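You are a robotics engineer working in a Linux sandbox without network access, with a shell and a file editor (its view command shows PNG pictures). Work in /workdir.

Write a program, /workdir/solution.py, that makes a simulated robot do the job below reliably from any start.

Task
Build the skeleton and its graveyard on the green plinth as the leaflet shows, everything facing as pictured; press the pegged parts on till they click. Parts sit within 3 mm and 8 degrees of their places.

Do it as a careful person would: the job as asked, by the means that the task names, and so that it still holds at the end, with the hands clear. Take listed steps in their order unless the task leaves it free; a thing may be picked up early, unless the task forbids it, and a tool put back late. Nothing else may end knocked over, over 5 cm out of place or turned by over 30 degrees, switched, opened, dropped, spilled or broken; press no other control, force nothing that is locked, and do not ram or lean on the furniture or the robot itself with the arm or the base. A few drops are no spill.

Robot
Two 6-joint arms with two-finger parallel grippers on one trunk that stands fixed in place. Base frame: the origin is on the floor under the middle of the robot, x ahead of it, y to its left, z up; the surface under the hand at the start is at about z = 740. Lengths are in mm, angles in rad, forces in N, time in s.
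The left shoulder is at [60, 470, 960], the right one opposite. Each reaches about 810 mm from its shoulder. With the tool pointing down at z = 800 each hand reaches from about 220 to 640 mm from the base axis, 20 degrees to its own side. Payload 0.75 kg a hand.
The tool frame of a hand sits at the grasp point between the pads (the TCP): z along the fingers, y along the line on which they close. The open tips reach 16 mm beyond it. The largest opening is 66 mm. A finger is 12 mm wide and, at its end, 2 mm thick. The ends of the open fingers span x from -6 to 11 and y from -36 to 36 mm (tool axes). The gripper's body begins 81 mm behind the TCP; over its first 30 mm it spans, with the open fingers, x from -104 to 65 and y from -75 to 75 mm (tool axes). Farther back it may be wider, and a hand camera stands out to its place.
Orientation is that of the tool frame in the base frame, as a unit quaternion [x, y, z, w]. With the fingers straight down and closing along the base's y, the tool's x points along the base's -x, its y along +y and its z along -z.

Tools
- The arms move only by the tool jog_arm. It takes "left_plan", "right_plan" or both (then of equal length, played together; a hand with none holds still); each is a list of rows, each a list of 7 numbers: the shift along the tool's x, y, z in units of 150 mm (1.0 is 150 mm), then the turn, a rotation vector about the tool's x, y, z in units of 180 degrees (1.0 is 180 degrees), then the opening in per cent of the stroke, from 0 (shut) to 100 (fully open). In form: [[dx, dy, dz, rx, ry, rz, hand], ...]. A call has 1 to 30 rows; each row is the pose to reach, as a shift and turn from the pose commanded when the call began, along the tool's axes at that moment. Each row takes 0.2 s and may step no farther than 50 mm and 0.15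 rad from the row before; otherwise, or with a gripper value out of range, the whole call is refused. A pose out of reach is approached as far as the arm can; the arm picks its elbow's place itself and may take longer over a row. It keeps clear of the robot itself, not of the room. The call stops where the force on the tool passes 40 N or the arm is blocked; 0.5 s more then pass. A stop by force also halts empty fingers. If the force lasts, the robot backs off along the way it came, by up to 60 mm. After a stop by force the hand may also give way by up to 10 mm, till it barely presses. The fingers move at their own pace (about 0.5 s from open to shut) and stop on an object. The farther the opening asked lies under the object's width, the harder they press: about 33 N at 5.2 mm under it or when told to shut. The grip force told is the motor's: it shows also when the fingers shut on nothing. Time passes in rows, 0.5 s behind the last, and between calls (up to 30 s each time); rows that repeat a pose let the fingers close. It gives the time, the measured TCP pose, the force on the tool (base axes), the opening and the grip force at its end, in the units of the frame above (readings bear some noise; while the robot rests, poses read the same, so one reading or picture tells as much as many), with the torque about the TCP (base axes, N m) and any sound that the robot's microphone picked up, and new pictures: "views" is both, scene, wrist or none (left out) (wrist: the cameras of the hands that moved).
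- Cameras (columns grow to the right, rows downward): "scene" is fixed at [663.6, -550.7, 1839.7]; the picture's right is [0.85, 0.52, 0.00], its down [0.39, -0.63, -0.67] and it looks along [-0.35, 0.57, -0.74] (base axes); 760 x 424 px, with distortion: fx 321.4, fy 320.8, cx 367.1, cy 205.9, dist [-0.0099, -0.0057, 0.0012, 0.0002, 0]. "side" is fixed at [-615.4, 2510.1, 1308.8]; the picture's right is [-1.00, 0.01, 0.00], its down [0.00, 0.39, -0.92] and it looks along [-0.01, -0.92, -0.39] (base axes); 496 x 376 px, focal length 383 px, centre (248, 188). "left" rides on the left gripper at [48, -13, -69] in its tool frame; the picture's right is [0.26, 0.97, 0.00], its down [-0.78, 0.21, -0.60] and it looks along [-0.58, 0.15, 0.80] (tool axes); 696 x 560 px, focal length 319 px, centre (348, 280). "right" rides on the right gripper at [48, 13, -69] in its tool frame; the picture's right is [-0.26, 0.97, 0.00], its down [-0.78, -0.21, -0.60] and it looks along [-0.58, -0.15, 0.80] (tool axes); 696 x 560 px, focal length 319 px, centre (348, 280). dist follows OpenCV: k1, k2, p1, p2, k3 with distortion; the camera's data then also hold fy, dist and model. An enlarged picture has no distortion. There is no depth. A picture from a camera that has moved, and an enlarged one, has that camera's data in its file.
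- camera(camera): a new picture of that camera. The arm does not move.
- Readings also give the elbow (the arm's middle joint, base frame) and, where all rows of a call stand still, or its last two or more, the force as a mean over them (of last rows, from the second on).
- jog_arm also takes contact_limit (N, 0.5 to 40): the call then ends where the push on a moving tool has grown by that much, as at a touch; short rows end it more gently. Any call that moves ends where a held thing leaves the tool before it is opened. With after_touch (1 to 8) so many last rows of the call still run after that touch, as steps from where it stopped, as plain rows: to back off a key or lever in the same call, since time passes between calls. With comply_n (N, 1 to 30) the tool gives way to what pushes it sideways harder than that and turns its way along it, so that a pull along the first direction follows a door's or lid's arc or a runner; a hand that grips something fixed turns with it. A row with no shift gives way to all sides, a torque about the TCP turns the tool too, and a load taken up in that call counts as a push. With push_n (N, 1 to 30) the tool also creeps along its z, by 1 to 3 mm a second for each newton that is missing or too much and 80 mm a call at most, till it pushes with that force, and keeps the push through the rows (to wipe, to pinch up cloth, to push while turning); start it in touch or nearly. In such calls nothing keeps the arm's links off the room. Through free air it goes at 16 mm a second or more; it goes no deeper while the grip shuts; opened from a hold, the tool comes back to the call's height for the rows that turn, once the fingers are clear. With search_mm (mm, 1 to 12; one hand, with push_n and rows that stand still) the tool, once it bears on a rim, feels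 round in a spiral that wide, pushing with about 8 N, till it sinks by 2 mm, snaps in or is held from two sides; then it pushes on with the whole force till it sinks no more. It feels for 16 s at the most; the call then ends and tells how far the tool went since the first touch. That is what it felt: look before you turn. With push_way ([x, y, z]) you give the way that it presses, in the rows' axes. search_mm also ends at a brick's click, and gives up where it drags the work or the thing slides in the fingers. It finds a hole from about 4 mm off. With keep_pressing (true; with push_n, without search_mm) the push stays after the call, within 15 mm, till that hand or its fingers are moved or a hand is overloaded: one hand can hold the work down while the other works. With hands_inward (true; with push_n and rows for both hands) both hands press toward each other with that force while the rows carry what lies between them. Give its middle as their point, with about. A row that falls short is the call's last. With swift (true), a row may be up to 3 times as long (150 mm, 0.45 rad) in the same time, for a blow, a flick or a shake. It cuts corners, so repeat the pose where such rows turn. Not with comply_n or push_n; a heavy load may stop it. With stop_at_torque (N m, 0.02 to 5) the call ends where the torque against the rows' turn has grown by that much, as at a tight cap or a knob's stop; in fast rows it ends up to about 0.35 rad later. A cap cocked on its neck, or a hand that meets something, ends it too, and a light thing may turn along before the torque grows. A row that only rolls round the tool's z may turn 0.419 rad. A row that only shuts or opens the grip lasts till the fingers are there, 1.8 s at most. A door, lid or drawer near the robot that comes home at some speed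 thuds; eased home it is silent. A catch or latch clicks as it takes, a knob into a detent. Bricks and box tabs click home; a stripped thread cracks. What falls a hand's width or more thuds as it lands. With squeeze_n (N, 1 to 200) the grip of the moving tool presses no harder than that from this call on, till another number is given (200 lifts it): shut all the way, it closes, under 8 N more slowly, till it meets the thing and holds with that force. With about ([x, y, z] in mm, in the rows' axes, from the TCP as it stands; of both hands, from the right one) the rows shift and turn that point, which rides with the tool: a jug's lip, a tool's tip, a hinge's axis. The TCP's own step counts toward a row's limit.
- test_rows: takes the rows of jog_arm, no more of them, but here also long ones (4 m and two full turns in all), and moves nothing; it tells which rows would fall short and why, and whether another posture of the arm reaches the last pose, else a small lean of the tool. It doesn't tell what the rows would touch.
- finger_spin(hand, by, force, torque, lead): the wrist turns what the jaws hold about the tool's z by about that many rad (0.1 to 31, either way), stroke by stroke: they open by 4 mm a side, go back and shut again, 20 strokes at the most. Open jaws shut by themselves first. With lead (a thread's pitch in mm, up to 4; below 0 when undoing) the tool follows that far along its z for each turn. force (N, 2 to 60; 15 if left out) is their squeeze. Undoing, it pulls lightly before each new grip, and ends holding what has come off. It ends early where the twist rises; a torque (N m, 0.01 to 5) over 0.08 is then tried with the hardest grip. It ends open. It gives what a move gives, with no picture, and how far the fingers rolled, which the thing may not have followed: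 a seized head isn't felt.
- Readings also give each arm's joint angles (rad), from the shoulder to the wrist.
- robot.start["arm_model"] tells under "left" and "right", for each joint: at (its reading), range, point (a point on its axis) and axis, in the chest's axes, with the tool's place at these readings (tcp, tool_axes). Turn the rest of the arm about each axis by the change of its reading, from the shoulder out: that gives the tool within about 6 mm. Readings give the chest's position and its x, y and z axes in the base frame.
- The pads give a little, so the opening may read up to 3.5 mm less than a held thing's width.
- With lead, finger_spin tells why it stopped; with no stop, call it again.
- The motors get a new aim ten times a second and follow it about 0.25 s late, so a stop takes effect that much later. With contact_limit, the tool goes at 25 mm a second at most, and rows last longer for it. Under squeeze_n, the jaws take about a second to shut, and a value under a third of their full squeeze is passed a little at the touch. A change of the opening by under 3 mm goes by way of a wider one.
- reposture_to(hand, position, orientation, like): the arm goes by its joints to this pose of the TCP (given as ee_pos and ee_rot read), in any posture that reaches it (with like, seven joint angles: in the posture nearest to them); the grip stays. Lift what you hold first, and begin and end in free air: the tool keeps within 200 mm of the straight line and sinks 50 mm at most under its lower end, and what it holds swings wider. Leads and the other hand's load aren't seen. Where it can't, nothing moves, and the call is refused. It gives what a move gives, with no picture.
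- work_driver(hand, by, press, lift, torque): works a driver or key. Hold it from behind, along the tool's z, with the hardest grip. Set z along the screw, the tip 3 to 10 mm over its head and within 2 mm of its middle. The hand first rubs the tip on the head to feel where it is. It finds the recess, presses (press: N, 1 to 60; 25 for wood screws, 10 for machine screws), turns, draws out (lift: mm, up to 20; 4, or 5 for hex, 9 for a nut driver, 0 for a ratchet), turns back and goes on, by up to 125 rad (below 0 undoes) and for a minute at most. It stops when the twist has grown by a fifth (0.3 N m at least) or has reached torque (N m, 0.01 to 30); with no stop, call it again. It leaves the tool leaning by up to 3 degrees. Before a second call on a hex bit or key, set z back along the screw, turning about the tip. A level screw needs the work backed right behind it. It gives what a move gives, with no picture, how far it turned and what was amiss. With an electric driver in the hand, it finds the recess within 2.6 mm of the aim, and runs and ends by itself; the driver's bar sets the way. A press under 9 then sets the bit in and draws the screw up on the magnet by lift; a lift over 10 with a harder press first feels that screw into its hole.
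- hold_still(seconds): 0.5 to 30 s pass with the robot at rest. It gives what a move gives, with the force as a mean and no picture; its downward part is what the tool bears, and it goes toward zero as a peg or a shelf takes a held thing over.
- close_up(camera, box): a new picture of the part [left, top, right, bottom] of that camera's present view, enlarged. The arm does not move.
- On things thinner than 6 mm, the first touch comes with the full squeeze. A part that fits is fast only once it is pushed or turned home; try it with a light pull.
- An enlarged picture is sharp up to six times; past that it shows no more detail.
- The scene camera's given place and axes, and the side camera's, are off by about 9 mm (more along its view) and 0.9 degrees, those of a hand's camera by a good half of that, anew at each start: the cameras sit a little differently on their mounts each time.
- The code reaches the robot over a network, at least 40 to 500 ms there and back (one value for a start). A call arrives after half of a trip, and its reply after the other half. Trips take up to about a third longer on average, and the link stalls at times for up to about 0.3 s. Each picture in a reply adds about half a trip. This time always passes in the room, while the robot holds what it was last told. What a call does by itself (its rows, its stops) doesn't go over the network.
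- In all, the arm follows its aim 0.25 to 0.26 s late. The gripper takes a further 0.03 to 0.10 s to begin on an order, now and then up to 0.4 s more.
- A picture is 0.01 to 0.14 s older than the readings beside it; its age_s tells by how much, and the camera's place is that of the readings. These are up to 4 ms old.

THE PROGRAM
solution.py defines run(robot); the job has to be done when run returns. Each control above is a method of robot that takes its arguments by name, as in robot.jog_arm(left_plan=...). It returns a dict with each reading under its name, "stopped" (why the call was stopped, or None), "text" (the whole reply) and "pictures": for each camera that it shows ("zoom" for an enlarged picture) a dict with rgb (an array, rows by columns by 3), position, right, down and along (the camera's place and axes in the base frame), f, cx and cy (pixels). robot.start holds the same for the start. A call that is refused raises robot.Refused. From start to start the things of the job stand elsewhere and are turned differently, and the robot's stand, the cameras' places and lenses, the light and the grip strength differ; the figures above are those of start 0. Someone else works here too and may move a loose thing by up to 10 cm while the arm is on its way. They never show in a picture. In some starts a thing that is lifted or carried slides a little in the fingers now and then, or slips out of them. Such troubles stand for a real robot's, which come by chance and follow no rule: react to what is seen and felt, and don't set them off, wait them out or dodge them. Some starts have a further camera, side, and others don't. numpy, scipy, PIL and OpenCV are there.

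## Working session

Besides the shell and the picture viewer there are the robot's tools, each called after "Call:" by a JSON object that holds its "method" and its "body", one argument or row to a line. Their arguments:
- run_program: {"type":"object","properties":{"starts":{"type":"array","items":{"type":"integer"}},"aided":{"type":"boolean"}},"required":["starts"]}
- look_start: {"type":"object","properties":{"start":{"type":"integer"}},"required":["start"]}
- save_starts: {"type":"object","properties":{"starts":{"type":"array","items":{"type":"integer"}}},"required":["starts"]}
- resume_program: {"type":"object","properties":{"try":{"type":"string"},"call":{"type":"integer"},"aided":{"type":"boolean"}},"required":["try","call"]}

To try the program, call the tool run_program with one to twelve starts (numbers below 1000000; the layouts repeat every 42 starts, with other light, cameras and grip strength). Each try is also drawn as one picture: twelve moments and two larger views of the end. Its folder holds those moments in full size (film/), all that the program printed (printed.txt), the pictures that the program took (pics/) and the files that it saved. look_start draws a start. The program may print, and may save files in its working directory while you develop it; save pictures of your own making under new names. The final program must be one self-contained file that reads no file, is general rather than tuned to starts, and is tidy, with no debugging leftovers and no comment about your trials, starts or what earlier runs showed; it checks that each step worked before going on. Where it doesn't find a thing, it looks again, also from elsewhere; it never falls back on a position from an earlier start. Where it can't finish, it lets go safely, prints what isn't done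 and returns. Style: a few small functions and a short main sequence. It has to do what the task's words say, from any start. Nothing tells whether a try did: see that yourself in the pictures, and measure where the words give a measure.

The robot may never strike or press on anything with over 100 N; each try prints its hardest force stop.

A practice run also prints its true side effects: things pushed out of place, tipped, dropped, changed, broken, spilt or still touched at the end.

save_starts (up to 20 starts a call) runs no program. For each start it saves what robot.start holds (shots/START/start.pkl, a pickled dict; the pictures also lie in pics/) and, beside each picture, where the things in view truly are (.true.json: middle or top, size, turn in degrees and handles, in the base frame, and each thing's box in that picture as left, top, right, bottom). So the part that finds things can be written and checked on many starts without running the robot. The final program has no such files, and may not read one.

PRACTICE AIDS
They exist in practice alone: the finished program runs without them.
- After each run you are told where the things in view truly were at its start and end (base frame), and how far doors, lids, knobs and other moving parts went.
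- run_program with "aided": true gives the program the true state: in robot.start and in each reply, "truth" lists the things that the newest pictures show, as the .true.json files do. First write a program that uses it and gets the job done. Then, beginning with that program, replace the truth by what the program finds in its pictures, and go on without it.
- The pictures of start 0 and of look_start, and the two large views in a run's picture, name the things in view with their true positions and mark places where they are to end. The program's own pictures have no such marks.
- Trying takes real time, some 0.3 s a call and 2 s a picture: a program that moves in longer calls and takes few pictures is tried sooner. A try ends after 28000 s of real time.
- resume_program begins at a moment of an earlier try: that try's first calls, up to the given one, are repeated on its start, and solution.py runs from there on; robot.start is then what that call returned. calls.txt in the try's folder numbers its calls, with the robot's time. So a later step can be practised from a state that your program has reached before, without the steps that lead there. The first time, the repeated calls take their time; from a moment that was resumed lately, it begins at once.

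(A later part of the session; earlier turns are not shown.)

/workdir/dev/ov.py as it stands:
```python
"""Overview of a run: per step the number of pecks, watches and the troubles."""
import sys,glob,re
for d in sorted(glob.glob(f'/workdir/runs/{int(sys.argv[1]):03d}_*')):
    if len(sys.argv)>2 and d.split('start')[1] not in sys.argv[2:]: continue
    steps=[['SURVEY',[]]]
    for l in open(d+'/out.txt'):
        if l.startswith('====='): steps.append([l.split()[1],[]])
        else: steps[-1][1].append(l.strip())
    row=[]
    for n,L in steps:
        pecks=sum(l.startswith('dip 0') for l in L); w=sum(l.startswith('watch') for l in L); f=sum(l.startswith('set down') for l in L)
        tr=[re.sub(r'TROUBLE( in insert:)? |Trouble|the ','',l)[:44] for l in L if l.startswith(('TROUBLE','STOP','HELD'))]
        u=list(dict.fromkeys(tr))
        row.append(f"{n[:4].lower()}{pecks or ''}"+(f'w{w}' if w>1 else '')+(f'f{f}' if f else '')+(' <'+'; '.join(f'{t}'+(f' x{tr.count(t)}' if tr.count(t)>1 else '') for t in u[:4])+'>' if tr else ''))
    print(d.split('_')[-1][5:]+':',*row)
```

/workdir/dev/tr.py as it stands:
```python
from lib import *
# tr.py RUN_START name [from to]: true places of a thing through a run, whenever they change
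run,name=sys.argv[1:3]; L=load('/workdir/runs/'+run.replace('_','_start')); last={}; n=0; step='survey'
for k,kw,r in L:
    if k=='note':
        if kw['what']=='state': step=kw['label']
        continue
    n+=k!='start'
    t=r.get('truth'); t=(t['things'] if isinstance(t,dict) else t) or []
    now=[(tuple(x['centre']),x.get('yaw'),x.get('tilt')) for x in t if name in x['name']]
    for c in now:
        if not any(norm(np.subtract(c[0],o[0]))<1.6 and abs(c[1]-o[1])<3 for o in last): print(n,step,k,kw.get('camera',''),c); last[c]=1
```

Call:
{"method": "run_program", "body": {
  "starts": [75,76,78,79,80,81,82,83,99,115,72,77],
  "aided": true
}}

```text
start 75: the program ran to its end; ended at 2497 s after 1354 calls; force stops 0; side effects: none; picture: runs/039_start75/film.png
truly, at the start (base frame, mm): graveyard plinth middle [436.0, -131.0, 771.0], turned -144.0 degrees; gravestone middle [486.0, -310.0, 776.0], turned -90.0 degrees; grave cross middle [486.0, -386.0, 779.0], turned -90.0 degrees; picket fence middle [431.0, -310.0, 766.0], turned -90.0 degrees; picket fence middle [431.0, -386.0, 766.0], turned -90.0 degrees; toy candle middle [388.0, -348.0, 770.0], turned -90.0 degrees; leg bone middle [464.0, 119.0, 767.0], turned 180.0 degrees; arm bone middle [465.0, 43.0, 768.0], turned 180.0 degrees; leg bone middle [464.0, 81.0, 767.0], turned -180.0 degrees; arm bone middle [465.0, 5.0, 768.0], turned 180.0 degrees; grinning pumpkin middle [586.0, -417.0, 755.0], turned 172.0 degrees; pelvis middle [255.0, -122.0, 753.0], turned -138.0 degrees; backbone middle [536.0, 58.0, 758.0], turned -172.0 degrees; ribcage middle [327.0, 165.0, 765.0], turned -121.0 degrees; grinning skull middle [266.0, -23.0, 773.0], turned 175.0 degrees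; top hat middle [251.0, -249.0, 753.0], turned -24.0 degrees
truly, at the end (base frame, mm): graveyard plinth middle [308.0, -6.0, 771.0], turned -91.0 degrees; gravestone middle [351.0, 59.0, 777.0], turned -91.0 degrees; grave cross middle [349.0, -73.0, 780.0], turned -91.0 degrees; picket fence middle [256.0, 61.0, 767.0], turned 89.0 degrees; picket fence middle [254.0, -72.0, 767.0], turned -91.0 degrees; toy candle middle [300.0, -73.0, 771.0], turned 179.0 degrees; leg bone middle [286.0, -21.0, 781.0], turned 179.0 degrees; arm bone middle [307.0, -41.0, 869.0], turned 179.0 degrees; leg bone middle [286.0, 8.0, 781.0], turned -180.0 degrees; arm bone middle [308.0, 27.0, 869.0], turned 179.0 degrees; grinning pumpkin middle [303.0, 60.0, 768.0], turned -91.0 degrees; raven middle [351.0, 56.0, 822.0], turned -92.0 degrees; pelvis middle [334.0, -7.0, 807.0], turned 89.0 degrees; ribcage middle [334.0, -7.0, 865.0], turned 89.0 degrees; grinning skull middle [334.0, -7.0, 917.0], turned -90.0 degrees; top hat middle [335.0, -7.0, 956.0], turned 97.0 degrees
left 0 real 3956

start 76: the program ran to its end; ended at 2428 s after 1396 calls; force stops 0; side effects: none; picture: runs/039_start76/film.png
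truly, at the start (base frame, mm): graveyard plinth middle [456.0, -33.0, 771.0], turned 123.0 degrees; gravestone middle [486.0, -210.0, 776.0], turned -90.0 degrees; grave cross middle [486.0, -286.0, 779.0], turned -90.0 degrees; picket fence middle [431.0, -210.0, 766.0], turned -90.0 degrees; picket fence middle [431.0, -286.0, 766.0], turned -90.0 degrees; toy candle middle [388.0, -248.0, 770.0], turned -90.0 degrees; leg bone middle [464.0, 219.0, 767.0], turned 180.0 degrees; arm bone middle [465.0, 143.0, 768.0], turned 180.0 degrees; leg bone middle [464.0, 181.0, 767.0], turned 180.0 degrees; arm bone middle [465.0, 105.0, 768.0], turned 180.0 degrees; grinning pumpkin middle [282.0, -284.0, 755.0], turned 81.0 degrees; raven middle [300.0, -199.0, 757.0], turned -147.0 degrees; pelvis middle [217.0, 223.0, 753.0], turned -127.0 degrees; backbone middle [551.0, 165.0, 758.0], turned -102.0 degrees; ribcage middle [329.0, 191.0, 765.0], turned -24.0 degrees; grinning skull middle [287.0, 102.0, 773.0], turned -108.0 degrees
truly, at the end (base frame, mm): graveyard plinth middle [303.0, -3.0, 771.0], turned -91.0 degrees; gravestone middle [347.0, 62.0, 777.0], turned -91.0 degrees; grave cross middle [344.0, -71.0, 780.0], turned -91.0 degrees; picket fence middle [253.0, 64.0, 767.0], turned 89.0 degrees; picket fence middle [249.0, -68.0, 767.0], turned 89.0 degrees; toy candle middle [295.0, -69.0, 771.0], turned 178.0 degrees; leg bone middle [281.0, -18.0, 781.0], turned 178.0 degrees; arm bone middle [302.0, -37.0, 869.0], turned 178.0 degrees; leg bone middle [282.0, 13.0, 781.0], turned 177.0 degrees; arm bone middle [304.0, 31.0, 869.0], turned 178.0 degrees; grinning pumpkin middle [299.0, 63.0, 768.0], turned -92.0 degrees; raven middle [347.0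, 59.0, 822.0], turned -91.0 degrees; pelvis middle [329.0, -4.0, 807.0], turned 88.0 degrees; backbone middle [329.0, -4.0, 829.0], turned 177.0 degrees; ribcage middle [329.0, -4.0, 865.0], turned -92.0 degrees; grinning skull middle [330.0, -4.0, 917.0], turned -92.0 degrees
left 0 real 3896

start 78: the program ran to its end; ended at 2182 s after 1225 calls; force stops 0; side effects: none; picture: runs/039_start78/film.png
truly, at the start (base frame, mm): graveyard plinth middle [481.0, -149.0, 771.0], turned 1.0 degrees; gravestone middle [536.0, -310.0, 776.0], turned -90.0 degrees; grave cross middle [536.0, -386.0, 779.0], turned -90.0 degrees; picket fence middle [481.0, -310.0, 766.0], turned -90.0 degrees; picket fence middle [481.0, -386.0, 766.0], turned -90.0 degrees; toy candle middle [438.0, -348.0, 770.0], turned -90.0 degrees; leg bone middle [514.0, 119.0, 767.0], turned 180.0 degrees; arm bone middle [515.0, 43.0, 768.0], turned 180.0 degrees; leg bone middle [514.0, 81.0, 767.0], turned -180.0 degrees; arm bone middle [515.0, 5.0, 768.0], turned 180.0 degrees; grinning pumpkin middle [558.0, -471.0, 755.0], turned 110.0 degrees; raven middle [338.0, -6.0, 757.0], turned 90.0 degrees; pelvis middle [533.0, 177.0, 753.0], turned 32.0 degrees; backbone middle [492.0, -40.0, 758.0], turned -59.0 degrees; ribcage middle [307.0, 151.0, 765.0], turned -55.0 degrees; grinning skull middle [396.0, 8.0, 773.0], turned -173.0 degrees
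truly, at the end (base frame, mm): graveyard plinth middle [295.0, -12.0, 771.0], turned -89.0 degrees; gravestone middle [337.0, 55.0, 777.0], turned -89.0 degrees; grave cross middle [338.0, -78.0, 780.0], turned -89.0 degrees; picket fence middle [244.0, -79.0, 767.0], turned -89.0 degrees; toy candle middle [290.0, -78.0, 771.0], turned -179.0 degrees; leg bone middle [274.0, -27.0, 781.0], turned 180.0 degrees; arm bone middle [296.0, -46.0, 869.0], turned -180.0 degrees; leg bone middle [274.0, 3.0, 781.0], turned -180.0 degrees; arm bone middle [295.0, 22.0, 869.0], turned -180.0 degrees; grinning pumpkin middle [289.0, 54.0, 768.0], turned -90.0 degrees; raven middle [337.0, 52.0, 822.0], turned -90.0 degrees; pelvis middle [321.0, -12.0, 807.0], turned -90.0 degrees; backbone middle [321.0, -12.0, 829.0], turned 180.0 degrees; ribcage middle [321.0, -12.0, 865.0], turned -90.0 degrees; grinning skull middle [322.0, -12.0, 917.0], turned -90.0 degrees; top hat middle [323.0, -12.0, 956.0], turned -149.0 degrees
left 0 real 3814

start 79: the program ran to its end; ended at 2863 s after 1542 calls; force stops 0; side effects: none; picture: runs/039_start79/film.png
truly, at the start (base frame, mm): graveyard plinth middle [428.0, -169.0, 771.0], turned -81.0 degrees; gravestone middle [486.0, -360.0, 776.0], turned -90.0 degrees; grave cross middle [486.0, -436.0, 779.0], turned -90.0 degrees; picket fence middle [431.0, -360.0, 766.0], turned -90.0 degrees; picket fence middle [431.0, -436.0, 766.0], turned -90.0 degrees; toy candle middle [388.0, -398.0, 770.0], turned -90.0 degrees; leg bone middle [464.0, 69.0, 767.0], turned 180.0 degrees; arm bone middle [465.0, -7.0, 768.0], turned 180.0 degrees; leg bone middle [464.0, 31.0, 767.0], turned 180.0 degrees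; arm bone middle [465.0, -45.0, 768.0], turned 180.0 degrees; grinning pumpkin middle [555.0, -423.0, 755.0], turned -154.0 degrees; raven middle [261.0, -400.0, 757.0], turned 70.0 degrees; pelvis middle [394.0, 77.0, 753.0], turned -88.0 degrees; backbone middle [285.0, -224.0, 758.0], turned 29.0 degrees; ribcage middle [327.0, 39.0, 765.0], turned -91.0 degrees; grinning skull middle [273.0, -87.0, 773.0], turned 56.0 degrees
truly, at the end (base frame, mm): graveyard plinth middle [299.0, -9.0, 771.0], turned -87.0 degrees; gravestone middle [338.0, 60.0, 777.0], turned -87.0 degrees; grave cross middle [345.0, -73.0, 780.0], turned -87.0 degrees; picket fence middle [244.0, 54.0, 767.0], turned 93.0 degrees; picket fence middle [251.0, -78.0, 767.0], turned -87.0 degrees; toy candle middle [297.0, -75.0, 771.0], turned -177.0 degrees; leg bone middle [278.0, -25.0, 781.0], turned -176.0 degrees; arm bone middle [301.0, -43.0, 869.0], turned -177.0 degrees; leg bone middle [277.0, 5.0, 781.0], turned -178.0 degrees; arm bone middle [298.0, 25.0, 869.0], turned -177.0 degrees; grinning pumpkin middle [290.0, 57.0, 768.0], turned -87.0 degrees; raven middle [338.0, 56.0, 822.0], turned -88.0 degrees; pelvis middle [325.0, -7.0, 807.0], turned 93.0 degrees; backbone middle [325.0, -7.0, 829.0], turned 4.0 degrees; ribcage middle [325.0, -7.0, 865.0], turned -87.0 degrees; grinning skull middle [311.0, -448.0, 773.0], turned -90.0 degrees
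FAILED KeyboardInterrupt('time')
left 3 real 4501

start 80: the program ran to its end; ended at 2086 s after 1148 calls; force stops 0; side effects: none; picture: runs/039_start80/film.png
truly, at the start (base frame, mm): graveyard plinth middle [513.0, -155.0, 771.0], turned 0.0 degrees; gravestone middle [536.0, -260.0, 776.0], turned -90.0 degrees; grave cross middle [536.0, -336.0, 779.0], turned -90.0 degrees; picket fence middle [481.0, -260.0, 766.0], turned -90.0 degrees; picket fence middle [481.0, -336.0, 766.0], turned -90.0 degrees; toy candle middle [438.0, -298.0, 770.0], turned -90.0 degrees; leg bone middle [514.0, 169.0, 767.0], turned 180.0 degrees; arm bone middle [515.0, 93.0, 768.0], turned 180.0 degrees; leg bone middle [514.0, 131.0, 767.0], turned -180.0 degrees; arm bone middle [515.0, 55.0, 768.0], turned 180.0 degrees; grinning pumpkin middle [369.0, -396.0, 755.0], turned -66.0 degrees; raven middle [352.0, -123.0, 757.0], turned 58.0 degrees; pelvis middle [464.0, -7.0, 753.0], turned 69.0 degrees; backbone middle [366.0, 238.0, 758.0], turned -116.0 degrees; ribcage middle [495.0, 221.0, 765.0], turned -179.0 degrees; grinning skull middle [289.0, 96.0, 773.0], turned -40.0 degrees
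truly, at the end (base frame, mm): graveyard plinth middle [297.0, -5.0, 771.0], turned -88.0 degrees; gravestone middle [336.0, 63.0, 777.0], turned -88.0 degrees; grave cross middle [342.0, -70.0, 780.0], turned -87.0 degrees; picket fence middle [242.0, 59.0, 767.0], turned 92.0 degrees; picket fence middle [248.0, -74.0, 767.0], turned -88.0 degrees; leg bone middle [276.0, -22.0, 781.0], turned -177.0 degrees; arm bone middle [299.0, -39.0, 869.0], turned -177.0 degrees; leg bone middle [275.0, 9.0, 781.0], turned -178.0 degrees; arm bone middle [295.0, 28.0, 869.0], turned -177.0 degrees; grinning pumpkin middle [288.0, 60.0, 768.0], turned -88.0 degrees; pelvis middle [323.0, -4.0, 807.0], turned 93.0 degrees; backbone middle [323.0, -4.0, 829.0], turned -88.0 degrees; ribcage middle [323.0, -4.0, 865.0], turned 93.0 degrees; grinning skull middle [323.0, -4.0, 918.0], turned -88.0 degrees; top hat middle [324.0, -4.0, 957.0], turned -98.0 degrees; spider abdomen middle [296.0, 405.0, 761.0], turned -110.0 degrees
left 0 real 3679

start 81: the program ran to its end; ended at 2244 s after 1187 calls; force stops 0; side effects: none; picture: runs/039_start81/film.png
truly, at the start (base frame, mm): graveyard plinth middle [411.0, -73.0, 771.0], turned 166.0 degrees; gravestone middle [486.0, -260.0, 776.0], turned -90.0 degrees; grave cross middle [486.0, -336.0, 779.0], turned -90.0 degrees; picket fence middle [431.0, -260.0, 766.0], turned -90.0 degrees; picket fence middle [431.0, -336.0, 766.0], turned -90.0 degrees; toy candle middle [388.0, -298.0, 770.0], turned -90.0 degrees; leg bone middle [464.0, 169.0, 767.0], turned 180.0 degrees; arm bone middle [465.0, 93.0, 768.0], turned 180.0 degrees; leg bone middle [464.0, 131.0, 767.0], turned -180.0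 degrees; arm bone middle [465.0, 55.0, 768.0], turned 180.0 degrees; grinning pumpkin middle [257.0, -355.0, 755.0], turned -178.0 degrees; raven middle [530.0, -239.0, 757.0], turned -93.0 degrees; pelvis middle [316.0, 195.0, 753.0], turned 31.0 degrees; backbone middle [461.0, 232.0, 758.0], turned 23.0 degrees; ribcage middle [241.0, 215.0, 765.0], turned -70.0 degrees; grinning skull middle [336.0, 109.0, 773.0], turned -77.0 degrees
truly, at the end (base frame, mm): graveyard plinth middle [307.0, 12.0, 771.0], turned -90.0 degrees; gravestone middle [349.0, 78.0, 777.0], turned -90.0 degrees; grave cross middle [348.0, -55.0, 780.0], turned -90.0 degrees; picket fence middle [255.0, 78.0, 767.0], turned 90.0 degrees; picket fence middle [254.0, -54.0, 767.0], turned -90.0 degrees; toy candle middle [300.0, -54.0, 771.0], turned 180.0 degrees; leg bone middle [285.0, -3.0, 781.0], turned 179.0 degrees; arm bone middle [306.0, -22.0, 869.0], turned 179.0 degrees; leg bone middle [285.0, 27.0, 781.0], turned 179.0 degrees; arm bone middle [307.0, 45.0, 869.0], turned 180.0 degrees; grinning pumpkin middle [301.0, 78.0, 768.0], turned -90.0 degrees; raven middle [349.0, 74.0, 822.0], turned -91.0 degrees; pelvis middle [332.0, 11.0, 807.0], turned -90.0 degrees; backbone middle [332.0, 11.0, 829.0], turned -91.0 degrees; ribcage middle [332.0, 11.0, 865.0], turned -91.0 degrees; grinning skull middle [333.0, 11.0, 917.0], turned -90.0 degrees
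left 0 real 3714

start 82: the program ran to its end; ended at 2759 s after 1279 calls; force stops 0; side effects: none; picture: runs/039_start82/film.png
truly, at the start (base frame, mm): graveyard plinth middle [394.0, -214.0, 771.0], turned -91.0 degrees; gravestone middle [486.0, -360.0, 776.0], turned -90.0 degrees; grave cross middle [486.0, -436.0, 779.0], turned -90.0 degrees; picket fence middle [431.0, -360.0, 766.0], turned -90.0 degrees; picket fence middle [431.0, -436.0, 766.0], turned -90.0 degrees; toy candle middle [388.0, -398.0, 770.0], turned -90.0 degrees; leg bone middle [464.0, 69.0, 767.0], turned 180.0 degrees; arm bone middle [465.0, -7.0, 768.0], turned 180.0 degrees; leg bone middle [464.0, 31.0, 767.0], turned 180.0 degrees; arm bone middle [465.0, -45.0, 768.0], turned 180.0 degrees; grinning pumpkin middle [269.0, -301.0, 755.0], turned -154.0 degrees; raven middle [399.0, -57.0, 757.0], turned 40.0 degrees; pelvis middle [502.0, -177.0, 753.0], turned -52.0 degrees; backbone middle [342.0, 108.0, 758.0], turned -154.0 degrees; ribcage middle [317.0, -72.0, 765.0], turned 166.0 degrees; grinning skull middle [315.0, 36.0, 773.0], turned 106.0 degrees
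truly, at the end (base frame, mm): graveyard plinth middle [295.0, -1.0, 771.0], turned -91.0 degrees; gravestone middle [339.0, 65.0, 777.0], turned -91.0 degrees; grave cross middle [337.0, -67.0, 780.0], turned -91.0 degrees; picket fence middle [244.0, 67.0, 767.0], turned 89.0 degrees; picket fence middle [242.0, -66.0, 767.0], turned -91.0 degrees; toy candle middle [288.0, -67.0, 771.0], turned 180.0 degrees; leg bone middle [274.0, -15.0, 781.0], turned 179.0 degrees; arm bone middle [465.0, -7.0, 768.0], turned 180.0 degrees; leg bone middle [274.0, 15.0, 781.0], turned 179.0 degrees; arm bone middle [293.0, 34.0, 868.0], turned -177.0 degrees; grinning pumpkin middle [291.0, 66.0, 768.0], turned -91.0 degrees; raven middle [339.0, 62.0, 822.0], turned -91.0 degrees; pelvis middle [321.0, -1.0, 807.0], turned -91.0 degrees; backbone middle [321.0, -1.0, 829.0], turned -177.0 degrees; ribcage middle [320.0, 0.0, 866.0], turned 93.0 degrees; grinning skull middle [313.0, -447.0, 759.0], turned -51.0 degrees
FAILED KeyboardInterrupt('time')
left 4 real 4503

start 83: the program ran to its end; ended at 2579 s after 1285 calls; force stops 0; side effects: none; picture: runs/039_start83/film.png
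truly, at the start (base frame, mm): graveyard plinth middle [443.0, -116.0, 771.0], turned 95.0 degrees; gravestone middle [536.0, -310.0, 776.0], turned -90.0 degrees; grave cross middle [536.0, -386.0, 779.0], turned -90.0 degrees; picket fence middle [481.0, -310.0, 766.0], turned -90.0 degrees; picket fence middle [481.0, -386.0, 766.0], turned -90.0 degrees; toy candle middle [438.0, -348.0, 770.0], turned -90.0 degrees; leg bone middle [514.0, 119.0, 767.0], turned 180.0 degrees; arm bone middle [515.0, 43.0, 768.0], turned 180.0 degrees; leg bone middle [514.0, 81.0, 767.0], turned -180.0 degrees; arm bone middle [515.0, 5.0, 768.0], turned 180.0 degrees; grinning pumpkin middle [267.0, -258.0, 755.0], turned 171.0 degrees; raven middle [550.0, -204.0, 757.0], turned 29.0 degrees; pelvis middle [267.0, -63.0, 753.0], turned -35.0 degrees; backbone middle [446.0, 41.0, 758.0], turned -62.0 degrees; ribcage middle [413.0, 106.0, 765.0], turned 35.0 degrees; grinning skull middle [269.0, 202.0, 773.0], turned 84.0 degrees
truly, at the end (base frame, mm): graveyard plinth middle [306.0, 2.0, 771.0], turned -91.0 degrees; gravestone middle [349.0, 68.0, 777.0], turned -91.0 degrees; grave cross middle [348.0, -65.0, 780.0], turned -91.0 degrees; picket fence middle [255.0, 69.0, 767.0], turned 89.0 degrees; picket fence middle [253.0, -63.0, 767.0], turned -91.0 degrees; toy candle middle [299.0, -64.0, 771.0], turned -180.0 degrees; leg bone middle [284.0, -12.0, 781.0], turned 179.0 degrees; arm bone middle [306.0, -32.0, 869.0], turned 179.0 degrees; leg bone middle [285.0, 17.0, 781.0], turned 179.0 degrees; arm bone middle [307.0, 36.0, 869.0], turned 179.0 degrees; grinning pumpkin middle [301.0, 68.0, 768.0], turned -91.0 degrees; raven middle [349.0, 65.0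, 822.0], turned -90.0 degrees; pelvis middle [332.0, 2.0, 807.0], turned -91.0 degrees; backbone middle [332.0, 2.0, 829.0], turned -91.0 degrees; ribcage middle [332.0, 2.0, 865.0], turned -91.0 degrees; grinning skull middle [333.0, 2.0, 917.0], turned -91.0 degrees
left 0 real 4043

start 99: the program ran to its end; ended at 2300 s after 1202 calls; force stops 0; side effects: none; picture: runs/039_start99/film.png
truly, at the start (base frame, mm): graveyard plinth middle [397.0, -74.0, 771.0], turned -92.0 degrees; gravestone middle [486.0, -260.0, 776.0], turned -90.0 degrees; grave cross middle [486.0, -336.0, 779.0], turned -90.0 degrees; picket fence middle [431.0, -260.0, 766.0], turned -90.0 degrees; picket fence middle [431.0, -336.0, 766.0], turned -90.0 degrees; toy candle middle [388.0, -298.0, 770.0], turned -90.0 degrees; leg bone middle [464.0, 169.0, 767.0], turned 180.0 degrees; arm bone middle [465.0, 93.0, 768.0], turned 180.0 degrees; leg bone middle [464.0, 131.0, 767.0], turned 180.0 degrees; arm bone middle [465.0, 55.0, 768.0], turned 180.0 degrees; grinning pumpkin middle [256.0, -49.0, 755.0], turned 104.0 degrees; raven middle [534.0, -73.0, 757.0], turned -116.0 degrees; pelvis middle [258.0, -121.0, 753.0], turned -115.0 degrees; backbone middle [608.0, 198.0, 758.0], turned -74.0 degrees; ribcage middle [272.0, 101.0, 765.0], turned 112.0 degrees; grinning skull middle [365.0, 192.0, 773.0], turned 152.0 degrees
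truly, at the end (base frame, mm): graveyard plinth middle [298.0, 0.0, 771.0], turned -91.0 degrees; gravestone middle [340.0, 66.0, 777.0], turned -91.0 degrees; grave cross middle [339.0, -67.0, 780.0], turned -90.0 degrees; picket fence middle [246.0, 67.0, 767.0], turned 89.0 degrees; picket fence middle [245.0, -65.0, 767.0], turned -91.0 degrees; toy candle middle [291.0, -66.0, 771.0], turned -179.0 degrees; leg bone middle [276.0, -14.0, 781.0], turned 179.0 degrees; arm bone middle [298.0, -34.0, 869.0], turned 180.0 degrees; leg bone middle [276.0, 15.0, 781.0], turned 179.0 degrees; arm bone middle [298.0, 34.0, 869.0], turned 180.0 degrees; grinning pumpkin middle [293.0, 66.0, 768.0], turned -91.0 degrees; raven middle [340.0, 62.0, 822.0], turned -92.0 degrees; pelvis middle [324.0, 0.0, 807.0], turned 89.0 degrees; backbone middle [324.0, 0.0, 829.0], turned 179.0 degrees; ribcage middle [324.0, 0.0, 865.0], turned 90.0 degrees; grinning skull middle [324.0, 0.0, 917.0], turned -91.0 degrees
left 0 real 3516

start 115: the program ran to its end; ended at 2353 s after 1257 calls; force stops 0; side effects: none; picture: runs/039_start115/film.png
truly, at the start (base frame, mm): graveyard plinth middle [427.0, -159.0, 771.0], turned 178.0 degrees; gravestone middle [486.0, -360.0, 776.0], turned -90.0 degrees; grave cross middle [486.0, -436.0, 779.0], turned -90.0 degrees; picket fence middle [431.0, -360.0, 766.0], turned -90.0 degrees; picket fence middle [431.0, -436.0, 766.0], turned -90.0 degrees; toy candle middle [388.0, -398.0, 770.0], turned -90.0 degrees; leg bone middle [464.0, 69.0, 767.0], turned 180.0 degrees; arm bone middle [465.0, -7.0, 768.0], turned 180.0 degrees; leg bone middle [464.0, 31.0, 767.0], turned 180.0 degrees; arm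 bone middle [465.0, -45.0, 768.0], turned 180.0 degrees; grinning pumpkin middle [277.0, -382.0, 755.0], turned -30.0 degrees; raven middle [262.0, -283.0, 757.0], turned 7.0 degrees; pelvis middle [537.0, -44.0, 753.0], turned -69.0 degrees; backbone middle [389.0, 9.0, 758.0], turned -174.0 degrees; ribcage middle [339.0, 113.0, 765.0], turned -141.0 degrees; grinning skull middle [312.0, -31.0, 773.0], turned -174.0 degrees
truly, at the end (base frame, mm): graveyard plinth middle [305.0, -19.0, 771.0], turned -92.0 degrees; gravestone middle [349.0, 45.0, 777.0], turned -92.0 degrees; grave cross middle [344.0, -87.0, 780.0], turned -92.0 degrees; picket fence middle [255.0, 48.0, 767.0], turned 88.0 degrees; picket fence middle [250.0, -84.0, 767.0], turned -92.0 degrees; toy candle middle [296.0, -85.0, 771.0], turned 178.0 degrees; leg bone middle [282.0, -34.0, 781.0], turned 178.0 degrees; arm bone middle [304.0, -53.0, 869.0], turned 178.0 degrees; leg bone middle [283.0, -4.0, 781.0], turned 178.0 degrees; arm bone middle [306.0, 14.0, 869.0], turned 178.0 degrees; grinning pumpkin middle [301.0, 47.0, 768.0], turned -93.0 degrees; raven middle [349.0, 42.0, 822.0], turned -97.0 degrees; pelvis middle [330.0, -20.0, 807.0], turned -92.0 degrees; backbone middle [330.0, -20.0, 829.0], turned 88.0 degrees; ribcage middle [330.0, -20.0, 865.0], turned 88.0 degrees; grinning skull middle [331.0, -20.0, 917.0], turned -91.0 degrees
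left 0 real 3802

start 72: the program ran to its end; ended at 2538 s after 1213 calls; force stops 0; side effects: none; picture: runs/039_start72/film.png
truly, at the start (base frame, mm): graveyard plinth middle [269.0, -83.0, 771.0], turned 96.0 degrees; gravestone middle [486.0, -310.0, 776.0], turned -90.0 degrees; grave cross middle [486.0, -386.0, 779.0], turned -90.0 degrees; picket fence middle [431.0, -310.0, 766.0], turned -90.0 degrees; picket fence middle [431.0, -386.0, 766.0], turned -90.0 degrees; toy candle middle [388.0, -348.0, 770.0], turned -90.0 degrees; leg bone middle [464.0, 119.0, 767.0], turned 180.0 degrees; arm bone middle [465.0, 43.0, 768.0], turned 180.0 degrees; leg bone middle [464.0, 81.0, 767.0], turned -180.0 degrees; arm bone middle [465.0, 5.0, 768.0], turned 180.0 degrees; raven middle [266.0, -368.0, 757.0], turned -152.0 degrees; pelvis middle [513.0, -182.0, 753.0], turned 45.0 degrees; backbone middle [402.0, 48.0, 758.0], turned -163.0 degrees; ribcage middle [325.0, 121.0, 765.0], turned -36.0 degrees; grinning skull middle [420.0, 162.0, 773.0], turned -82.0 degrees; top hat middle [403.0, -211.0, 753.0], turned -74.0 degrees
truly, at the end (base frame, mm): graveyard plinth middle [292.0, 1.0, 771.0], turned -89.0 degrees; gravestone middle [334.0, 68.0, 777.0], turned -89.0 degrees; grave cross middle [336.0, -64.0, 780.0], turned -89.0 degrees; picket fence middle [239.0, 67.0, 767.0], turned 91.0 degrees; picket fence middle [241.0, -65.0, 767.0], turned -89.0 degrees; toy candle middle [287.0, -65.0, 771.0], turned -179.0 degrees; leg bone middle [271.0, -14.0, 781.0], turned -179.0 degrees; arm bone middle [293.0, -32.0, 869.0], turned -180.0 degrees; leg bone middle [271.0, 16.0, 781.0], turned -178.0 degrees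; arm bone middle [293.0, 35.0, 869.0], turned -180.0 degrees; grinning pumpkin middle [286.0, 67.0, 768.0], turned -90.0 degrees; raven middle [334.0, 65.0, 822.0], turned -91.0 degrees; pelvis middle [318.0, 2.0, 807.0], turned -89.0 degrees; backbone middle [318.0, 2.0, 829.0], turned 90.0 degrees; ribcage middle [318.0, 2.0, 865.0], turned -90.0 degrees; grinning skull middle [319.0, 2.0, 917.0], turned -90.0 degrees
left 0 real 3987

start 77: the program ran to its end; ended at 2803 s after 1357 calls; force stops 0; side effects: sk skull is still touched; picture: runs/039_start77/film.png
truly, at the start (base frame, mm): graveyard plinth middle [339.0, -110.0, 771.0], turned -85.0 degrees; gravestone middle [536.0, -110.0, 776.0], turned -90.0 degrees; grave cross middle [536.0, -186.0, 779.0], turned -90.0 degrees; picket fence middle [481.0, -110.0, 766.0], turned -90.0 degrees; picket fence middle [481.0, -186.0, 766.0], turned -90.0 degrees; toy candle middle [438.0, -148.0, 770.0], turned -90.0 degrees; leg bone middle [514.0, 319.0, 767.0], turned 180.0 degrees; arm bone middle [515.0, 243.0, 768.0], turned 180.0 degrees; leg bone middle [514.0, 281.0, 767.0], turned 180.0 degrees; arm bone middle [515.0, 205.0, 768.0], turned 180.0 degrees; grinning pumpkin middle [463.0, -11.0, 755.0], turned -129.0 degrees; raven middle [375.0, -266.0, 757.0], turned -180.0 degrees; pelvis middle [442.0, 224.0, 753.0], turned 57.0 degrees; backbone middle [408.0, 379.0, 758.0], turned 42.0 degrees; ribcage middle [585.0, 423.0, 765.0], turned -84.0 degrees; grinning skull middle [590.0, 142.0, 773.0], turned 4.0 degrees
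truly, at the end (base frame, mm): graveyard plinth middle [299.0, -6.0, 771.0], turned -90.0 degrees; gravestone middle [342.0, 60.0, 777.0], turned -90.0 degrees; grave cross middle [342.0, -72.0, 780.0], turned -90.0 degrees; picket fence middle [247.0, 61.0, 767.0], turned 90.0 degrees; picket fence middle [247.0, -72.0, 767.0], turned -90.0 degrees; toy candle middle [293.0, -72.0, 771.0], turned 178.0 degrees; leg bone middle [278.0, -20.0, 781.0], turned 180.0 degrees; arm bone middle [299.0, -39.0, 869.0], turned 179.0 degrees; leg bone middle [278.0, 10.0, 781.0], turned 179.0 degrees; arm bone middle [300.0, 28.0, 869.0], turned 179.0 degrees; grinning pumpkin middle [294.0, 60.0, 768.0], turned -90.0 degrees; raven middle [342.0, 57.0, 822.0], turned -90.0 degrees; pelvis middle [325.0, -6.0, 807.0], turned -91.0 degrees; backbone middle [325.0, -6.0, 829.0], turned -90.0 degrees; ribcage middle [325.0, -6.0, 865.0], turned -91.0 degrees; grinning skull middle [327.0, -6.0, 942.0], turned -80.0 degrees
FAILED KeyboardInterrupt('time')
left 2 real 4504
```

```bash
cd /workdir; python dev/ov.py 39; echo; awk '/===== ARM/{p=1} p' runs/039_start82/out.txt | cut -c1-190 | head -70
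```

```text
115: survf5 fenc4 fenc1 cros1 grav1 cand2 pump1 rave1 pelv1f1 leg1 leg1 back2 ribc1 arm1 arm1 skul1 hat1
72: survf2 fenc3 fenc2 cros1 grav1 cand1 pump1 rave1f1 pelv1 leg2 leg1 back1 ribc1 arm1 arm2 skul1 hat1
75: survf3 fenc6w2 fenc1 cros1 grav1 cand1 pump1f1 rave1f1 pelv1 leg1 leg1 back1 ribc1 arm1 arm1 skul2 hat1
76: survf3 fenc6w2 fenc1 <STOP stopped in row 27 (right hand): held th; ('stopped in row 27 (right hand): held thing; ('fence stands otherwise than was thought') x2; Lost(fence)> cros1 grav2 cand1 pump1 rave1 pelv1f1 leg4 leg2 back1 ribc1 arm1 arm1 skul1 hat1
77: survf1 fenc1 fenc1 cros1 grav3 cand1 pump1 rave1 pelv1 leg1 leg2 back1 ribc1 arm3 arm4 skul2w16 <skull and its seat cannot be made out x15; ('skull would not go in') x5>
78: survf3 fenc2 fenc4 cros1 grav1 cand1 pump1 rave1 pelv1 leg2 leg1 back1 ribc1 arm1 arm2w2 <arm and its seat cannot be made out> skul1 hat1
79: survf4 fenc17w4 <('fence would not go in')> fenc6w2 cros1 grav2 cand1 pump2 <Lost(pumpkin)> rave1 pelv1 leg4 leg1 back1 ribc1 arm2 arm1
80: survf2 fenc2 fenc1 cros1 grav1 cand1 pump1 rave1f1 pelv1 leg1 leg1 back2 ribc1 arm1 arm1 skul1 hat1
81: survf2 fenc1 fenc1 cros3 grav2 cand1 pump1 rave1 pelv1 leg1 leg3 back1w2 <HELD BACK [-0.   0.1 -0.1  0.   0.   0. ] le; something held arm back> ribc1 arm1 arm1 skul1 hat1
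82: survf5 <Lost(skull) x2> fenc1 fenc1 cros1 grav2 cand1 pump1 rave1 pelv1 leg1 leg1 back1 ribc1 arm4 <Lost(arm)>
83: survf2 fenc1 fenc1 cros1 grav2 cand1 pump1 rave1f1 pelv1 leg2 leg7w2 back1 ribc1 arm1 arm2 skul1 hat1
99: survf4 fenc1 fenc1 cros1 grav2 cand1 pump1 rave1 pelv1 leg1 leg1 back1f1 ribc1 arm1 arm2 skul1 hat1

===== ARM call 1078 real 3839
  plan arm right cost 6.04 lean 14.0 10.0 w 8 from [494.4 -39.2] goal [329.8  37.7 881.    0.    0.  179.7]
  locate rack 0.71 6.34 [ 3.2 -2.2  1.  -0.2 -0.1 -0.1]
  sighted arm 0.51 [-0.3  0.3  1.1  0.3 -0.3 -0.3]
  sighted arm 0.46 [ 0.3 -0.4 -0.1  0.1 -0.2  0.6]
  width 7.0 8 [ 0.4  0.  -1.6]
  lock right 0.59 2150.29 [ 0.4  0.1  1.4  0.3  0.3 -0. ]
  watch 1.18 270 [-0.  -1.  -0.3] [-0.2 -1.   1.9 -1.4  1.4  0.8]
  lock left 0.67 3022.89 [-0.5 -2.6  0.8 -0.3 -0.5  0.3]
  measure [-2.7 -0.  28.8  0.3 -0.4 -1.1] dH [ 1.7 -0.4 -0.5 -0.2 -0.5  1. ] dB [-0.3 -0.  -0.2] [-0.1 -0.7 -0.1] 0.58 0.66 0.57 0.69 0.71 0.50
    aimed 3 [-0.1  0.2 14.4] 0.71
  measure [-0.5  0.2 14.1  0.1 -0.1 -0.5] dH [0.1 0.2 0.3 0.  0.1 0.3] dB [ 0.1 -0.2  0.1] [-0.1 -0.2  0.1] 0.59 0.66 0.58 0.66 0.71 0.49
    aimed 1 [-0.4 -0.7 13.3] 0.42
    dip 0 [-0.6 -0.9 12.8]
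    dip 4 [-0.6 -0.7 12.5]
    dip 6 [0.5 2.  7.2]
  measure [ 0.9  0.9  6.5  1.  -0.1 -0.5] dH [-0.8 -0.   0.1  0.3  0.4  0. ] dB [ 0.7 -0.2  0.2] [0.4 0.  0.4] 0.57 0.69 0.59 0.63 0.70 0.47
    press 2 [ 1.2  1.1  0.7  1.3 -0.5 -0.6] [-2.9 -5.1  1.1] 7.0
    press 4 [ 4.6  1.4 -0.1  1.3 -1.3 -0.9] [-4.  -8.4  1.7] 7.0
  measure [ 2.6  0.4  0.   0.2 -1.   0. ] dH [ 0.4  0.1 -0.5  0.   0.   0.2] dB [ 0.7 -1.8  0.4] [ 0.4 -1.5 -0.1] 0.58 0.36 0.59 0.41 0.69 0.53
    aimed 3 [-0.5  0.1 12.8] 0.49
  measure [-0.3 -0.2 12.7  0.2 -0.4 -1.9] dH [ 0.5  0.   0.4  0.1 -0.4  0.1] dB [ 0.1  1.7 -0.3] [ 0.1  1.  -0. ] 0.58 0.69 0.60 0.60 0.68 0.49
    aimed 0 [-0.3 -0.2 12.7] 0.15
    dip 0 [-0.6 -1.4 10. ]
    dip 4 [0.4 1.  5.7]
  measure [ 0.7  0.5  5.6  1.1 -0.6 -1.7] dH [-0.7 -0.3 -0.1  0.1  0.4 -0.2] dB [-0.1 -0.1 -0.1] [ 0.2  0.2 -0.2] 0.56 0.70 0.60 0.62 0.69 0.48
    press 2 [ 1.9 -1.3 -0.1  0.9 -1.  -1.6] [2.8 4.3 2.4] 7.0
  measure [ 1.7 -0.   1.   0.6 -1.1 -2.1] dH [-0.1  0.1  0.   0.1  0.1 -0.1] dB [-0.5  0.1 -0.2] [ 0.1  0.1 -0.2] 0.56 0.68 0.60 0.61 0.67 0.51
    aimed 2 [ 0.1 -0.4 15.7] 0.47
  measure [-0.5 -1.2 15.6  0.2  0.   0. ] dH [ 0.7 -0.3  0.  -0.1 -0.5 -0.1] dB [ 0.2 -0.2  0.1] [ 0.  -0.2  0.1] 0.57 0.69 0.59 0.59 0.66 0.50
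    aimed 1 [-0.3 -1.  16.3] 0.36
    dip 0 [ 0.2 -1.1 10.3]
    dip 4 [1.  0.9 5. ]
  measure [ 1.2  0.5  4.5  1.8 -0.6 -0.3] dH [-0.3  0.3  0.1 -0.   0.2  0.2] dB [0.4 0.1 0. ] [0.2 0.1 0.1] 0.54 0.69 0.58 0.61 0.69 0.50
    press 2 [ 2.  -0.4  0.   1.7 -1.3 -0.5] [-4.1 -9.9 -0.1] 7.0
  measure [ 1.6  0.6  0.8  1.4 -1.5 -0.6] dH [-0.3  0.5 -0.3  0.   0.4  0.2] dB [-0.1 -0.7  0. ] [ 0.  -0.5 -0.1] 0.54 0.69 0.55 0.63 0.71 0.50
    aimed 2 [-0.4 -0.3 14.5] 0.18
  measure [ 0.3 -0.5 14.2  0.1  0.3 -0.1] dH [ 0.6 -0.5  0.2 -0.1 -0.4  0.1] dB [-0.3  0.6  0.1] [-0.   0.4 -0.1] 0.58 0.70 0.54 0.65 0.68 0.50
    aimed 4 [ 0.2 -0.8 14.6] 0.53
    dip 0 [ 0.  -1.2  9.9]
    dip 4 [0.5 0.4 5.6]
  measure [ 1.   0.3  5.5  0.8 -0.1 -0.3] dH [-0.4 -0.2  0.1 -0.2 -0.3 -0.1] dB [-0.  0. -0.] [ 0.   0.6 -0.1] 0.57 0.68 0.46 0.64 0.66 0.45
    press 2 [ 2.8 -0.8 -0.8  0.8 -0.7 -0.3] [ 0.6 -0.6  1.9] 7.0
  measure [ 1.9 -0.1 -0.2 -0.5 -0.4 -0.5] dH [-0.4  0.   0.3  0.   0.6 -0.1] dB [-1.2 -0.2 -0.2] [-0.1 -0.6 -0.1] 0.54 0.68 0.47 0.63 0.67 0.53
  lock left 0.66 2969.67 [ 0.4  1.1  0.4 -0.2  0.5 -1.9]
  check left 0.32 0.43 203.25 3.78 [ 2.8  0.5 -2.8  0.3  1.  -1.7]
  lock right 0.55 2080.74 [ 0.4  1.2 -0.7 -1.1  0.1 -2. ]
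  check right 0.24 0.4 124.88 4.08 [3.9 0.  1.6 0.5 0.  1.8]
TROUBLE Lost(arm)
  sight [330.5   8.5] 0.52 2.02 17.35 [-0.8  0.  -0.6]
  sight [358.9 229.1] 0.35 7.18 15.02 [ 0.  1. -0.]
  sight [366.4   7. ] 0.51 1.46 12.1 [ 0. -0. -1.]
  sight [391.6 230.3] 0.36 7.1 17.58 [-0.   1.  -0.1]
  sight [296.6  13.1] 0.57 1.56 16.23 [ 0.1 -0.  -1. ]
  sight [487.9 230.6] 0.27 7.23 -8.51 [0.  1.  0.1]
  sight [377.8 189. ] 0.37 5.94 16.01 [-0.7  0.   0.7]
  sight [358.3  94.3] 0.65 2.12 28.74 [ 0. -0. -1.]
  sight [290.1  81.6] 0.0 0.0 -inf [-0.  1. -0.]
  sight [511.9 -48.2] 0.31 5.85 3.1 [ 0.3 -0.  -1. ]
  sight [498.7 -58.8] 0.0 0.0 -inf [-0.  1. -0.]
  sight [502.5 -36.6] 0.23 6.64 -18.53 [-0.7  0.   0.7]
  sight [417.5 186.2] 0.4 5.82 22.09 [-0.7  0.   0.7]
  sight [465.  186.3] 0.38 3.81 11.11 [-0.7  0.   0.7]
  sight [603.5 187.9] 0.39 4.8 16.93 [ 0.3 -0.1 -1. ]
  sight [548.4 116.2] 0.38 6.67 19.56 [-0.7  0.1  0.7]
  sight [ 352.1 -451.3] 0.0 0.0 -inf [-0.  1. -0.]
  sight [ 337.6 -554.5] 0.34 8.92 12.48 [-0.  1.  0.]
  sight [ 603.9 -523.7] 0.38 4.3 12.7 [-0.8 -0.  -0.6]
  sight [335.6  12.9] 0.47 3.11 20.64 [-0.7  0.   0.7]
  sight [360.  -1.] 0.56 1.85 18.72 [ 0.  0. -1.]
```

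```bash
cd /workdir; awk '/===== SKULL/{p=1} p' runs/039_start77/out.txt | cut -c1-190 | head -60; echo; grep -m1 -B6 -A32 "^TROUBLE" runs/039_start82/out.txt | cut -c1-170; cd dev; export OMP_NUM_THREADS=1;  python tr.py 039_82 skull
```

```text
===== SKULL call 1141 real 3693
  plan skull left cost 3.51 lean 20.0 20.0 w 49 from [591.  141.7] goal [326.1  -6.8 883.3  -0.   -0.  -90.4]
  locate skull 0.55 5.59 [ 0.6 -0.4  2.3 -0.6 -0.3 -3. ]
  sighted skull 0.52 [-0.9 -0.6  2.2 -0.6 -0.3  0.8]
  sighted skull 0.5 [-1.2 -0.4  1.2 -0.2  0.1 -1.8]
  width 49.0 49 [-0.4  0.  -0.8]
  lock left 0.64 1316.25 [ 1.9  0.4  0.2  0.1 -0.   0.4]
  watch 0.02 210 [-0.4  0.8 -0.5] [ 0.4 -0.7  1.3  1.2  1.5  0.5]
  lock right 0.65 3314.81 [-0.7  1.3 -0.6 -0.  -0.1 -0.1]
    swung 0.26 0.31 [-0.3  2.9  0.   1.7  0.7  0.3]
  measure [ 0.1 -2.1 26.7 -0.8  0.4 -0.2] dH [-1.5 -0.7 -0.2  0.8  0.2  0. ] dB [-0.1  0.1 -0. ] [ 0.2 -0.2 -0.2] 0.60 0.61 0.64 0.72 0.26! 0.34
  TROUBLE in insert: the skull and its seat cannot be made out
  watch 0.04 210 [ 0.   0.9 -0.5] [ 0.5 -1.1  1.8  1.3  1.1 -0.5]
  lock right 0.67 3308.59 [ 0.8 -0.6 -0.4  0.1  0.   0.3]
    swung 0.28 0.29 [-10.    1.    3.3   0.9  12.2   1.3]
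  measure [-0.2 -2.4 26.8 -1.4  0.9 -0.6] dH [-0.2 -0.  -0.2  0.7  0.6  0.2] dB [-0.  -0.1  0.1] [-0.2  0.2 -0.3] 0.61 0.62 0.55 0.70 0.28! 0.38
  TROUBLE in insert: the skull and its seat cannot be made out
  watch 0.18 210 [-0.8  0.5 -0.3] [ 0.5 -0.2  0.6  1.3  1.9  1.6]
  lock right 0.67 3683.99 [-1.8  0.7  0.9 -0.3  0.1  0.3]
    swung 0.31 0.39 [-4.5  0.3  1.8  0.9  6.7  0.9]
  measure [-0.3 -1.  28.3 -0.9  1.2 -1. ] dH [-0.8  1.1 -1.4 -0.3  0.3  0.5] dB [ 0.  -0.   0.1] [-0.1 -0.2 -0.2] 0.61 0.63 0.59 0.70 0.31! 0.34
  TROUBLE in insert: the skull and its seat cannot be made out
TROUBLE Trouble('the skull would not go in')
  lock left 0.66 1414.9 [ 1.4  0.5  0.2  0.1 -0.   0.4]
  watch 0.3 270 [ 0.4  0.7 -0.5] [ 0.7 -1.7  2.2  1.4  0.5 -0.6]
  lock right 0.65 3187.9 [ 0.8  1.2 -2.2  0.1 -0.3 -0.1]
    swung 0.27 0.4 [ 11.1   0.6   2.5   1.9 -18.9   0.3]
  measure [-2.  -0.  23.8 -0.1  0.7 -0.1] dH [1.  0.1 0.  0.2 0.6 0.2] dB [0.1 0.2 0. ] [-0.2  0.1 -0.2] 0.60 0.60 0.47 0.60 0.27! 0.34
  TROUBLE in insert: the skull and its seat cannot be made out
  watch 0.22 270 [ 0.9  0.2 -0.3] [ 1.8 -1.3  1.9 -1.3  1.1  2.7]
  lock right 0.71 3102.48 [ 0.8 -0.7 -0.5  0.  -0.1  0.6]
    swung 0.37 0.4 [ 4.9 -0.2  1.   0.6 -6.7  0.6]
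  measure [-2.2  0.  24.3 -0.   0.8 -0.3] dH [-0.2  0.  -0.3  0.   0.2  0.3] dB [-0.   0.  -0.2] [ 0.  -0.1  0.1] 0.60 0.63 0.55 0.67 0.37 0.35
    aimed 4 [ 0.7  0.3 10.6] 0.29
    swung 0.35 0.37 [ 4.5  1.1 -0.8  0.  -6.8  1.4]
  measure [ 0.2  0.6  9.7  0.4 -0.1 -0.1] dH [ 0.6  0.2  0.5 -0.1  0.2  0.1] dB [-0.1 -0.   0.2] [-0.4  0.2  0.1] 0.57 0.60 0.53 0.62 0.35 0.36
    aimed 0 [0.2 0.6 9.7] 0.4
    dip 0 [1.2 0.9 9.5]
    dip 4 [1.7 1.3 9.4]
    dip 6 [1.9 1.1 9.3]
    dip 8 [3.1 1.5 9.6]
    swung 0.33 0.37 [ 11.6  -0.    1.4   0.6 -16.4  -0.4]
  measure [ 2.5 -0.1  8.7  0.2 -0.4 -0.4] dH [ 0.3 -0.9  1.   0.5  0.   0.4] dB [ 0.6  0.2 -0.2] [ 0.3  0.2 -0.1] 0.57 0.59 0.52 0.63 0.33! 0.36
  TROUBLE in insert: the skull and its seat cannot be made out
  watch 1.43 270 [ 0.6  0.4 -0.7] [ 1.7 -1.3  1.7 -1.1  1.1 -0.9]
  lock right 0.65 3232.07 [-0.3 -1.1  0.1  0.6 -0.1  0.7]
    swung 0.32 0.37 [  9.3   1.5   0.4   0.6 -12.3   1.5]
  measure [ 4.4 -0.8  9.1  0.2 -0.1 -0.7] dH [-1.3 -0.7  0.7  0.1  0.1  0.1] dB [-0.3  0.1 -0.6] [-0.4  0.7  0.1] 0.57 0.62 0.52 0.72 0.32! 0.35
  TROUBLE in insert: the skull and its seat cannot be made out
TROUBLE Trouble('the skull would not go in')
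  lock left 0.67 1400.29 [ 1.7  0.7 -0.1  0.1 -0.1  0.3]
  watch 2.05 210 [-0.4  0.8 -0.5] [ 0.4 -0.6  1.1  1.1  1.6  0.1]
  lock right 0.65 3225.31 [-0.3  1.1  0.2 -0.1 -0.  -0.1]
    swung 0.29 0.31 [-2.1  4.2  0.7  0.4 -0.4  0.1]
  measure [-0.5  1.9 25.1  0.5 -0.5  0.5] dH [ 1.   1.1 -1.  -0.5 -0.2  0.1] dB [0.1 0.1 0.3] [-0.2 -0.2 -0.4] 0.59 0.59 0.58 0.72 0.29! 0.35
  TROUBLE in insert: the skull and its seat cannot be made out
  watch 2.06 210 [ 0.   0.9 -0.5] [ 0.5 -1.1  1.8  1.3  1.1 -0.5]
  lock right 0.67 3276.19 [ 0.8 -0.5 -0.5  0.1 -0.   0.5]
    swung 0.29 0.31 [-21.1  -2.8   7.9  -1.3  30.1   1.8]
  measure [-1.   1.4 25.6  0.4 -0.6  0.4] dH [ 0.3 -0.3 -0.6  0.2 -0.  -0. ] dB [-0.  0.  0.] [-0.1  0.1 -0.4] 0.60 0.61 0.55 0.71 0.29! 0.37

  sighted ribcage 0.74 [ 0.   0.1 -0.4  0.1  0.2  0. ]
  sighted ribcage 0.71 [-0.2 -0.2 -0.4 -0.  -0.  -0. ]
  width 31.0 33 [-0.4  0.  -0.5]
  set down [ 1.4 -0.3 -0.6  0.  -0.1 -0.2]
  plan skull right cost 3.65 lean 0.0 0.0 w 39 from [317.8  40.9] goal [ 524.4 -252.2  740.    -0.    -0.   -90. ]
  locate skull 0.21 3.91 [27.1  9.6  0.2 -0.   0.1 76.9]
TROUBLE Lost(skull)
  sight [309.9 111. ] 0.53 6.2 64.07 [ 1.   0.  -0.1]
  sight [279.3 137.7] 0.52 6.44 65.09 [ 1.   0.2 -0.2]
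  sight [ 273.7 -116.2] 0.0 0.0 -inf [ 1.  -0.  -0.1]
  sight [291.1 156.6] 0.54 6.44 69.83 [ 1.   0.2 -0.2]
  sight [298.7 100.3] 0.58 7.45 96.62 [ 1. -0. -0.]
  sight [314.3 125. ] 0.57 7.45 90.86 [ 1. -0. -0.]
found again skull None [299.5 127.1 759.1] [ 1.  -0.  -0.1]
  plan raven right cost 1.61 lean 0.0 0.0 w 15 from [401.3 -54.1] goal [ 528.  -260.8  740.    -0.    -0.   -90. ]
  locate raven 0.62 3.79 [ 1.4 -3.5  0.5  0.1  0.  -0.7]
  sighted raven 0.53 [-0.2  0.1  0.8  0.  -0.1  0. ]
  sighted raven 0.48 [-0.3  0.3  0.8 -0.1 -0.2  0.1]
  width 13.9 15 [0.  0.  0.8]
  set down [-0.   0.3 -0.3  0.1  0.   0.1]
  plan skull right cost 14.79 lean 24.43 24.43 w 49 from [301.3  94.6] goal [ 317.9 -411.9  756.7   64.4   66.1  -66. ]
  locate skull 0.45 6.06 [-2.8  0.1 -0.1  0.3  1.4  2.7]
TROUBLE Lost(skull)
  sight [310.8 110.4] 0.5 6.43 58.71 [ 1.   0.2 -0.2]
  sight [279.1 137.9] 0.52 6.06 59.98 [ 1.  -0.  -0.1]
  sight [ 274.3 -115.8] 0.0 0.0 -inf [ 1.  -0.  -0.1]
  sight [289.8 156.3] 0.53 6.4 67.06 [ 1.   0.2 -0.2]
  sight [299.  100.9] 0.57 7.45 92.05 [ 1. -0. -0.]
  sight [314.8 126.2] 0.57 7.46 93.02 [ 1. -0. -0.]
  sight [293.8 154.5] 0.58 6.86 88.46 [ 1.  -0.  -0.1]
  sight [315. 111.] 0.59 6.86 90.68 [ 1.  -0.  -0.1]
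  sight [270.3 121.5] 0.61 6.88 97.86 [ 1.  -0.  -0.1]
  sight [367.7 233.5] 0.3 6.56 -1.32 [-0.2  0.9 -0.4]
found again skull None [292.5 125.1 759.1] [ 1.  -0.  -0.1]
  plan skull right cost 14.68 lean 24.43 24.43 w 49 from [294.4  92.7] goal [ 317.8 -411.9  756.7   64.2   66.2  -65.9]
  locate skull 0.47 6.19 [-3.6 -7.1  1.2  0.4  1.7  2.1]
  sighted skull 0.38 [-2.4  0.   0.4  0.1  0.8  0.6]
  sighted skull 0.38 [-1.6  0.4  0.3  0.1  0.6  0.5]
  width 49.3 49 [ 2.  -0.  -4.2]
0 survey start  ((315.0, 36.0, 773.0), 106.0, 0)
255 survey jog_arm  ((293.0, 124.0, 759.0), 131.0, 87)
400 survey jog_arm  ((292.0, 123.0, 760.0), 143.0, 88)
401 survey jog_arm  ((290.0, 120.0, 774.0), 151.0, 88)
403 survey jog_arm  ((388.0, -308.0, 883.0), 6.0, 107)
404 survey jog_arm  ((314.0, -448.0, 776.0), -50.0, 86)
405 survey jog_arm  ((310.0, -449.0, 768.0), -58.0, 86)
406 survey jog_arm  ((313.0, -447.0, 760.0), -51.0, 86)
```

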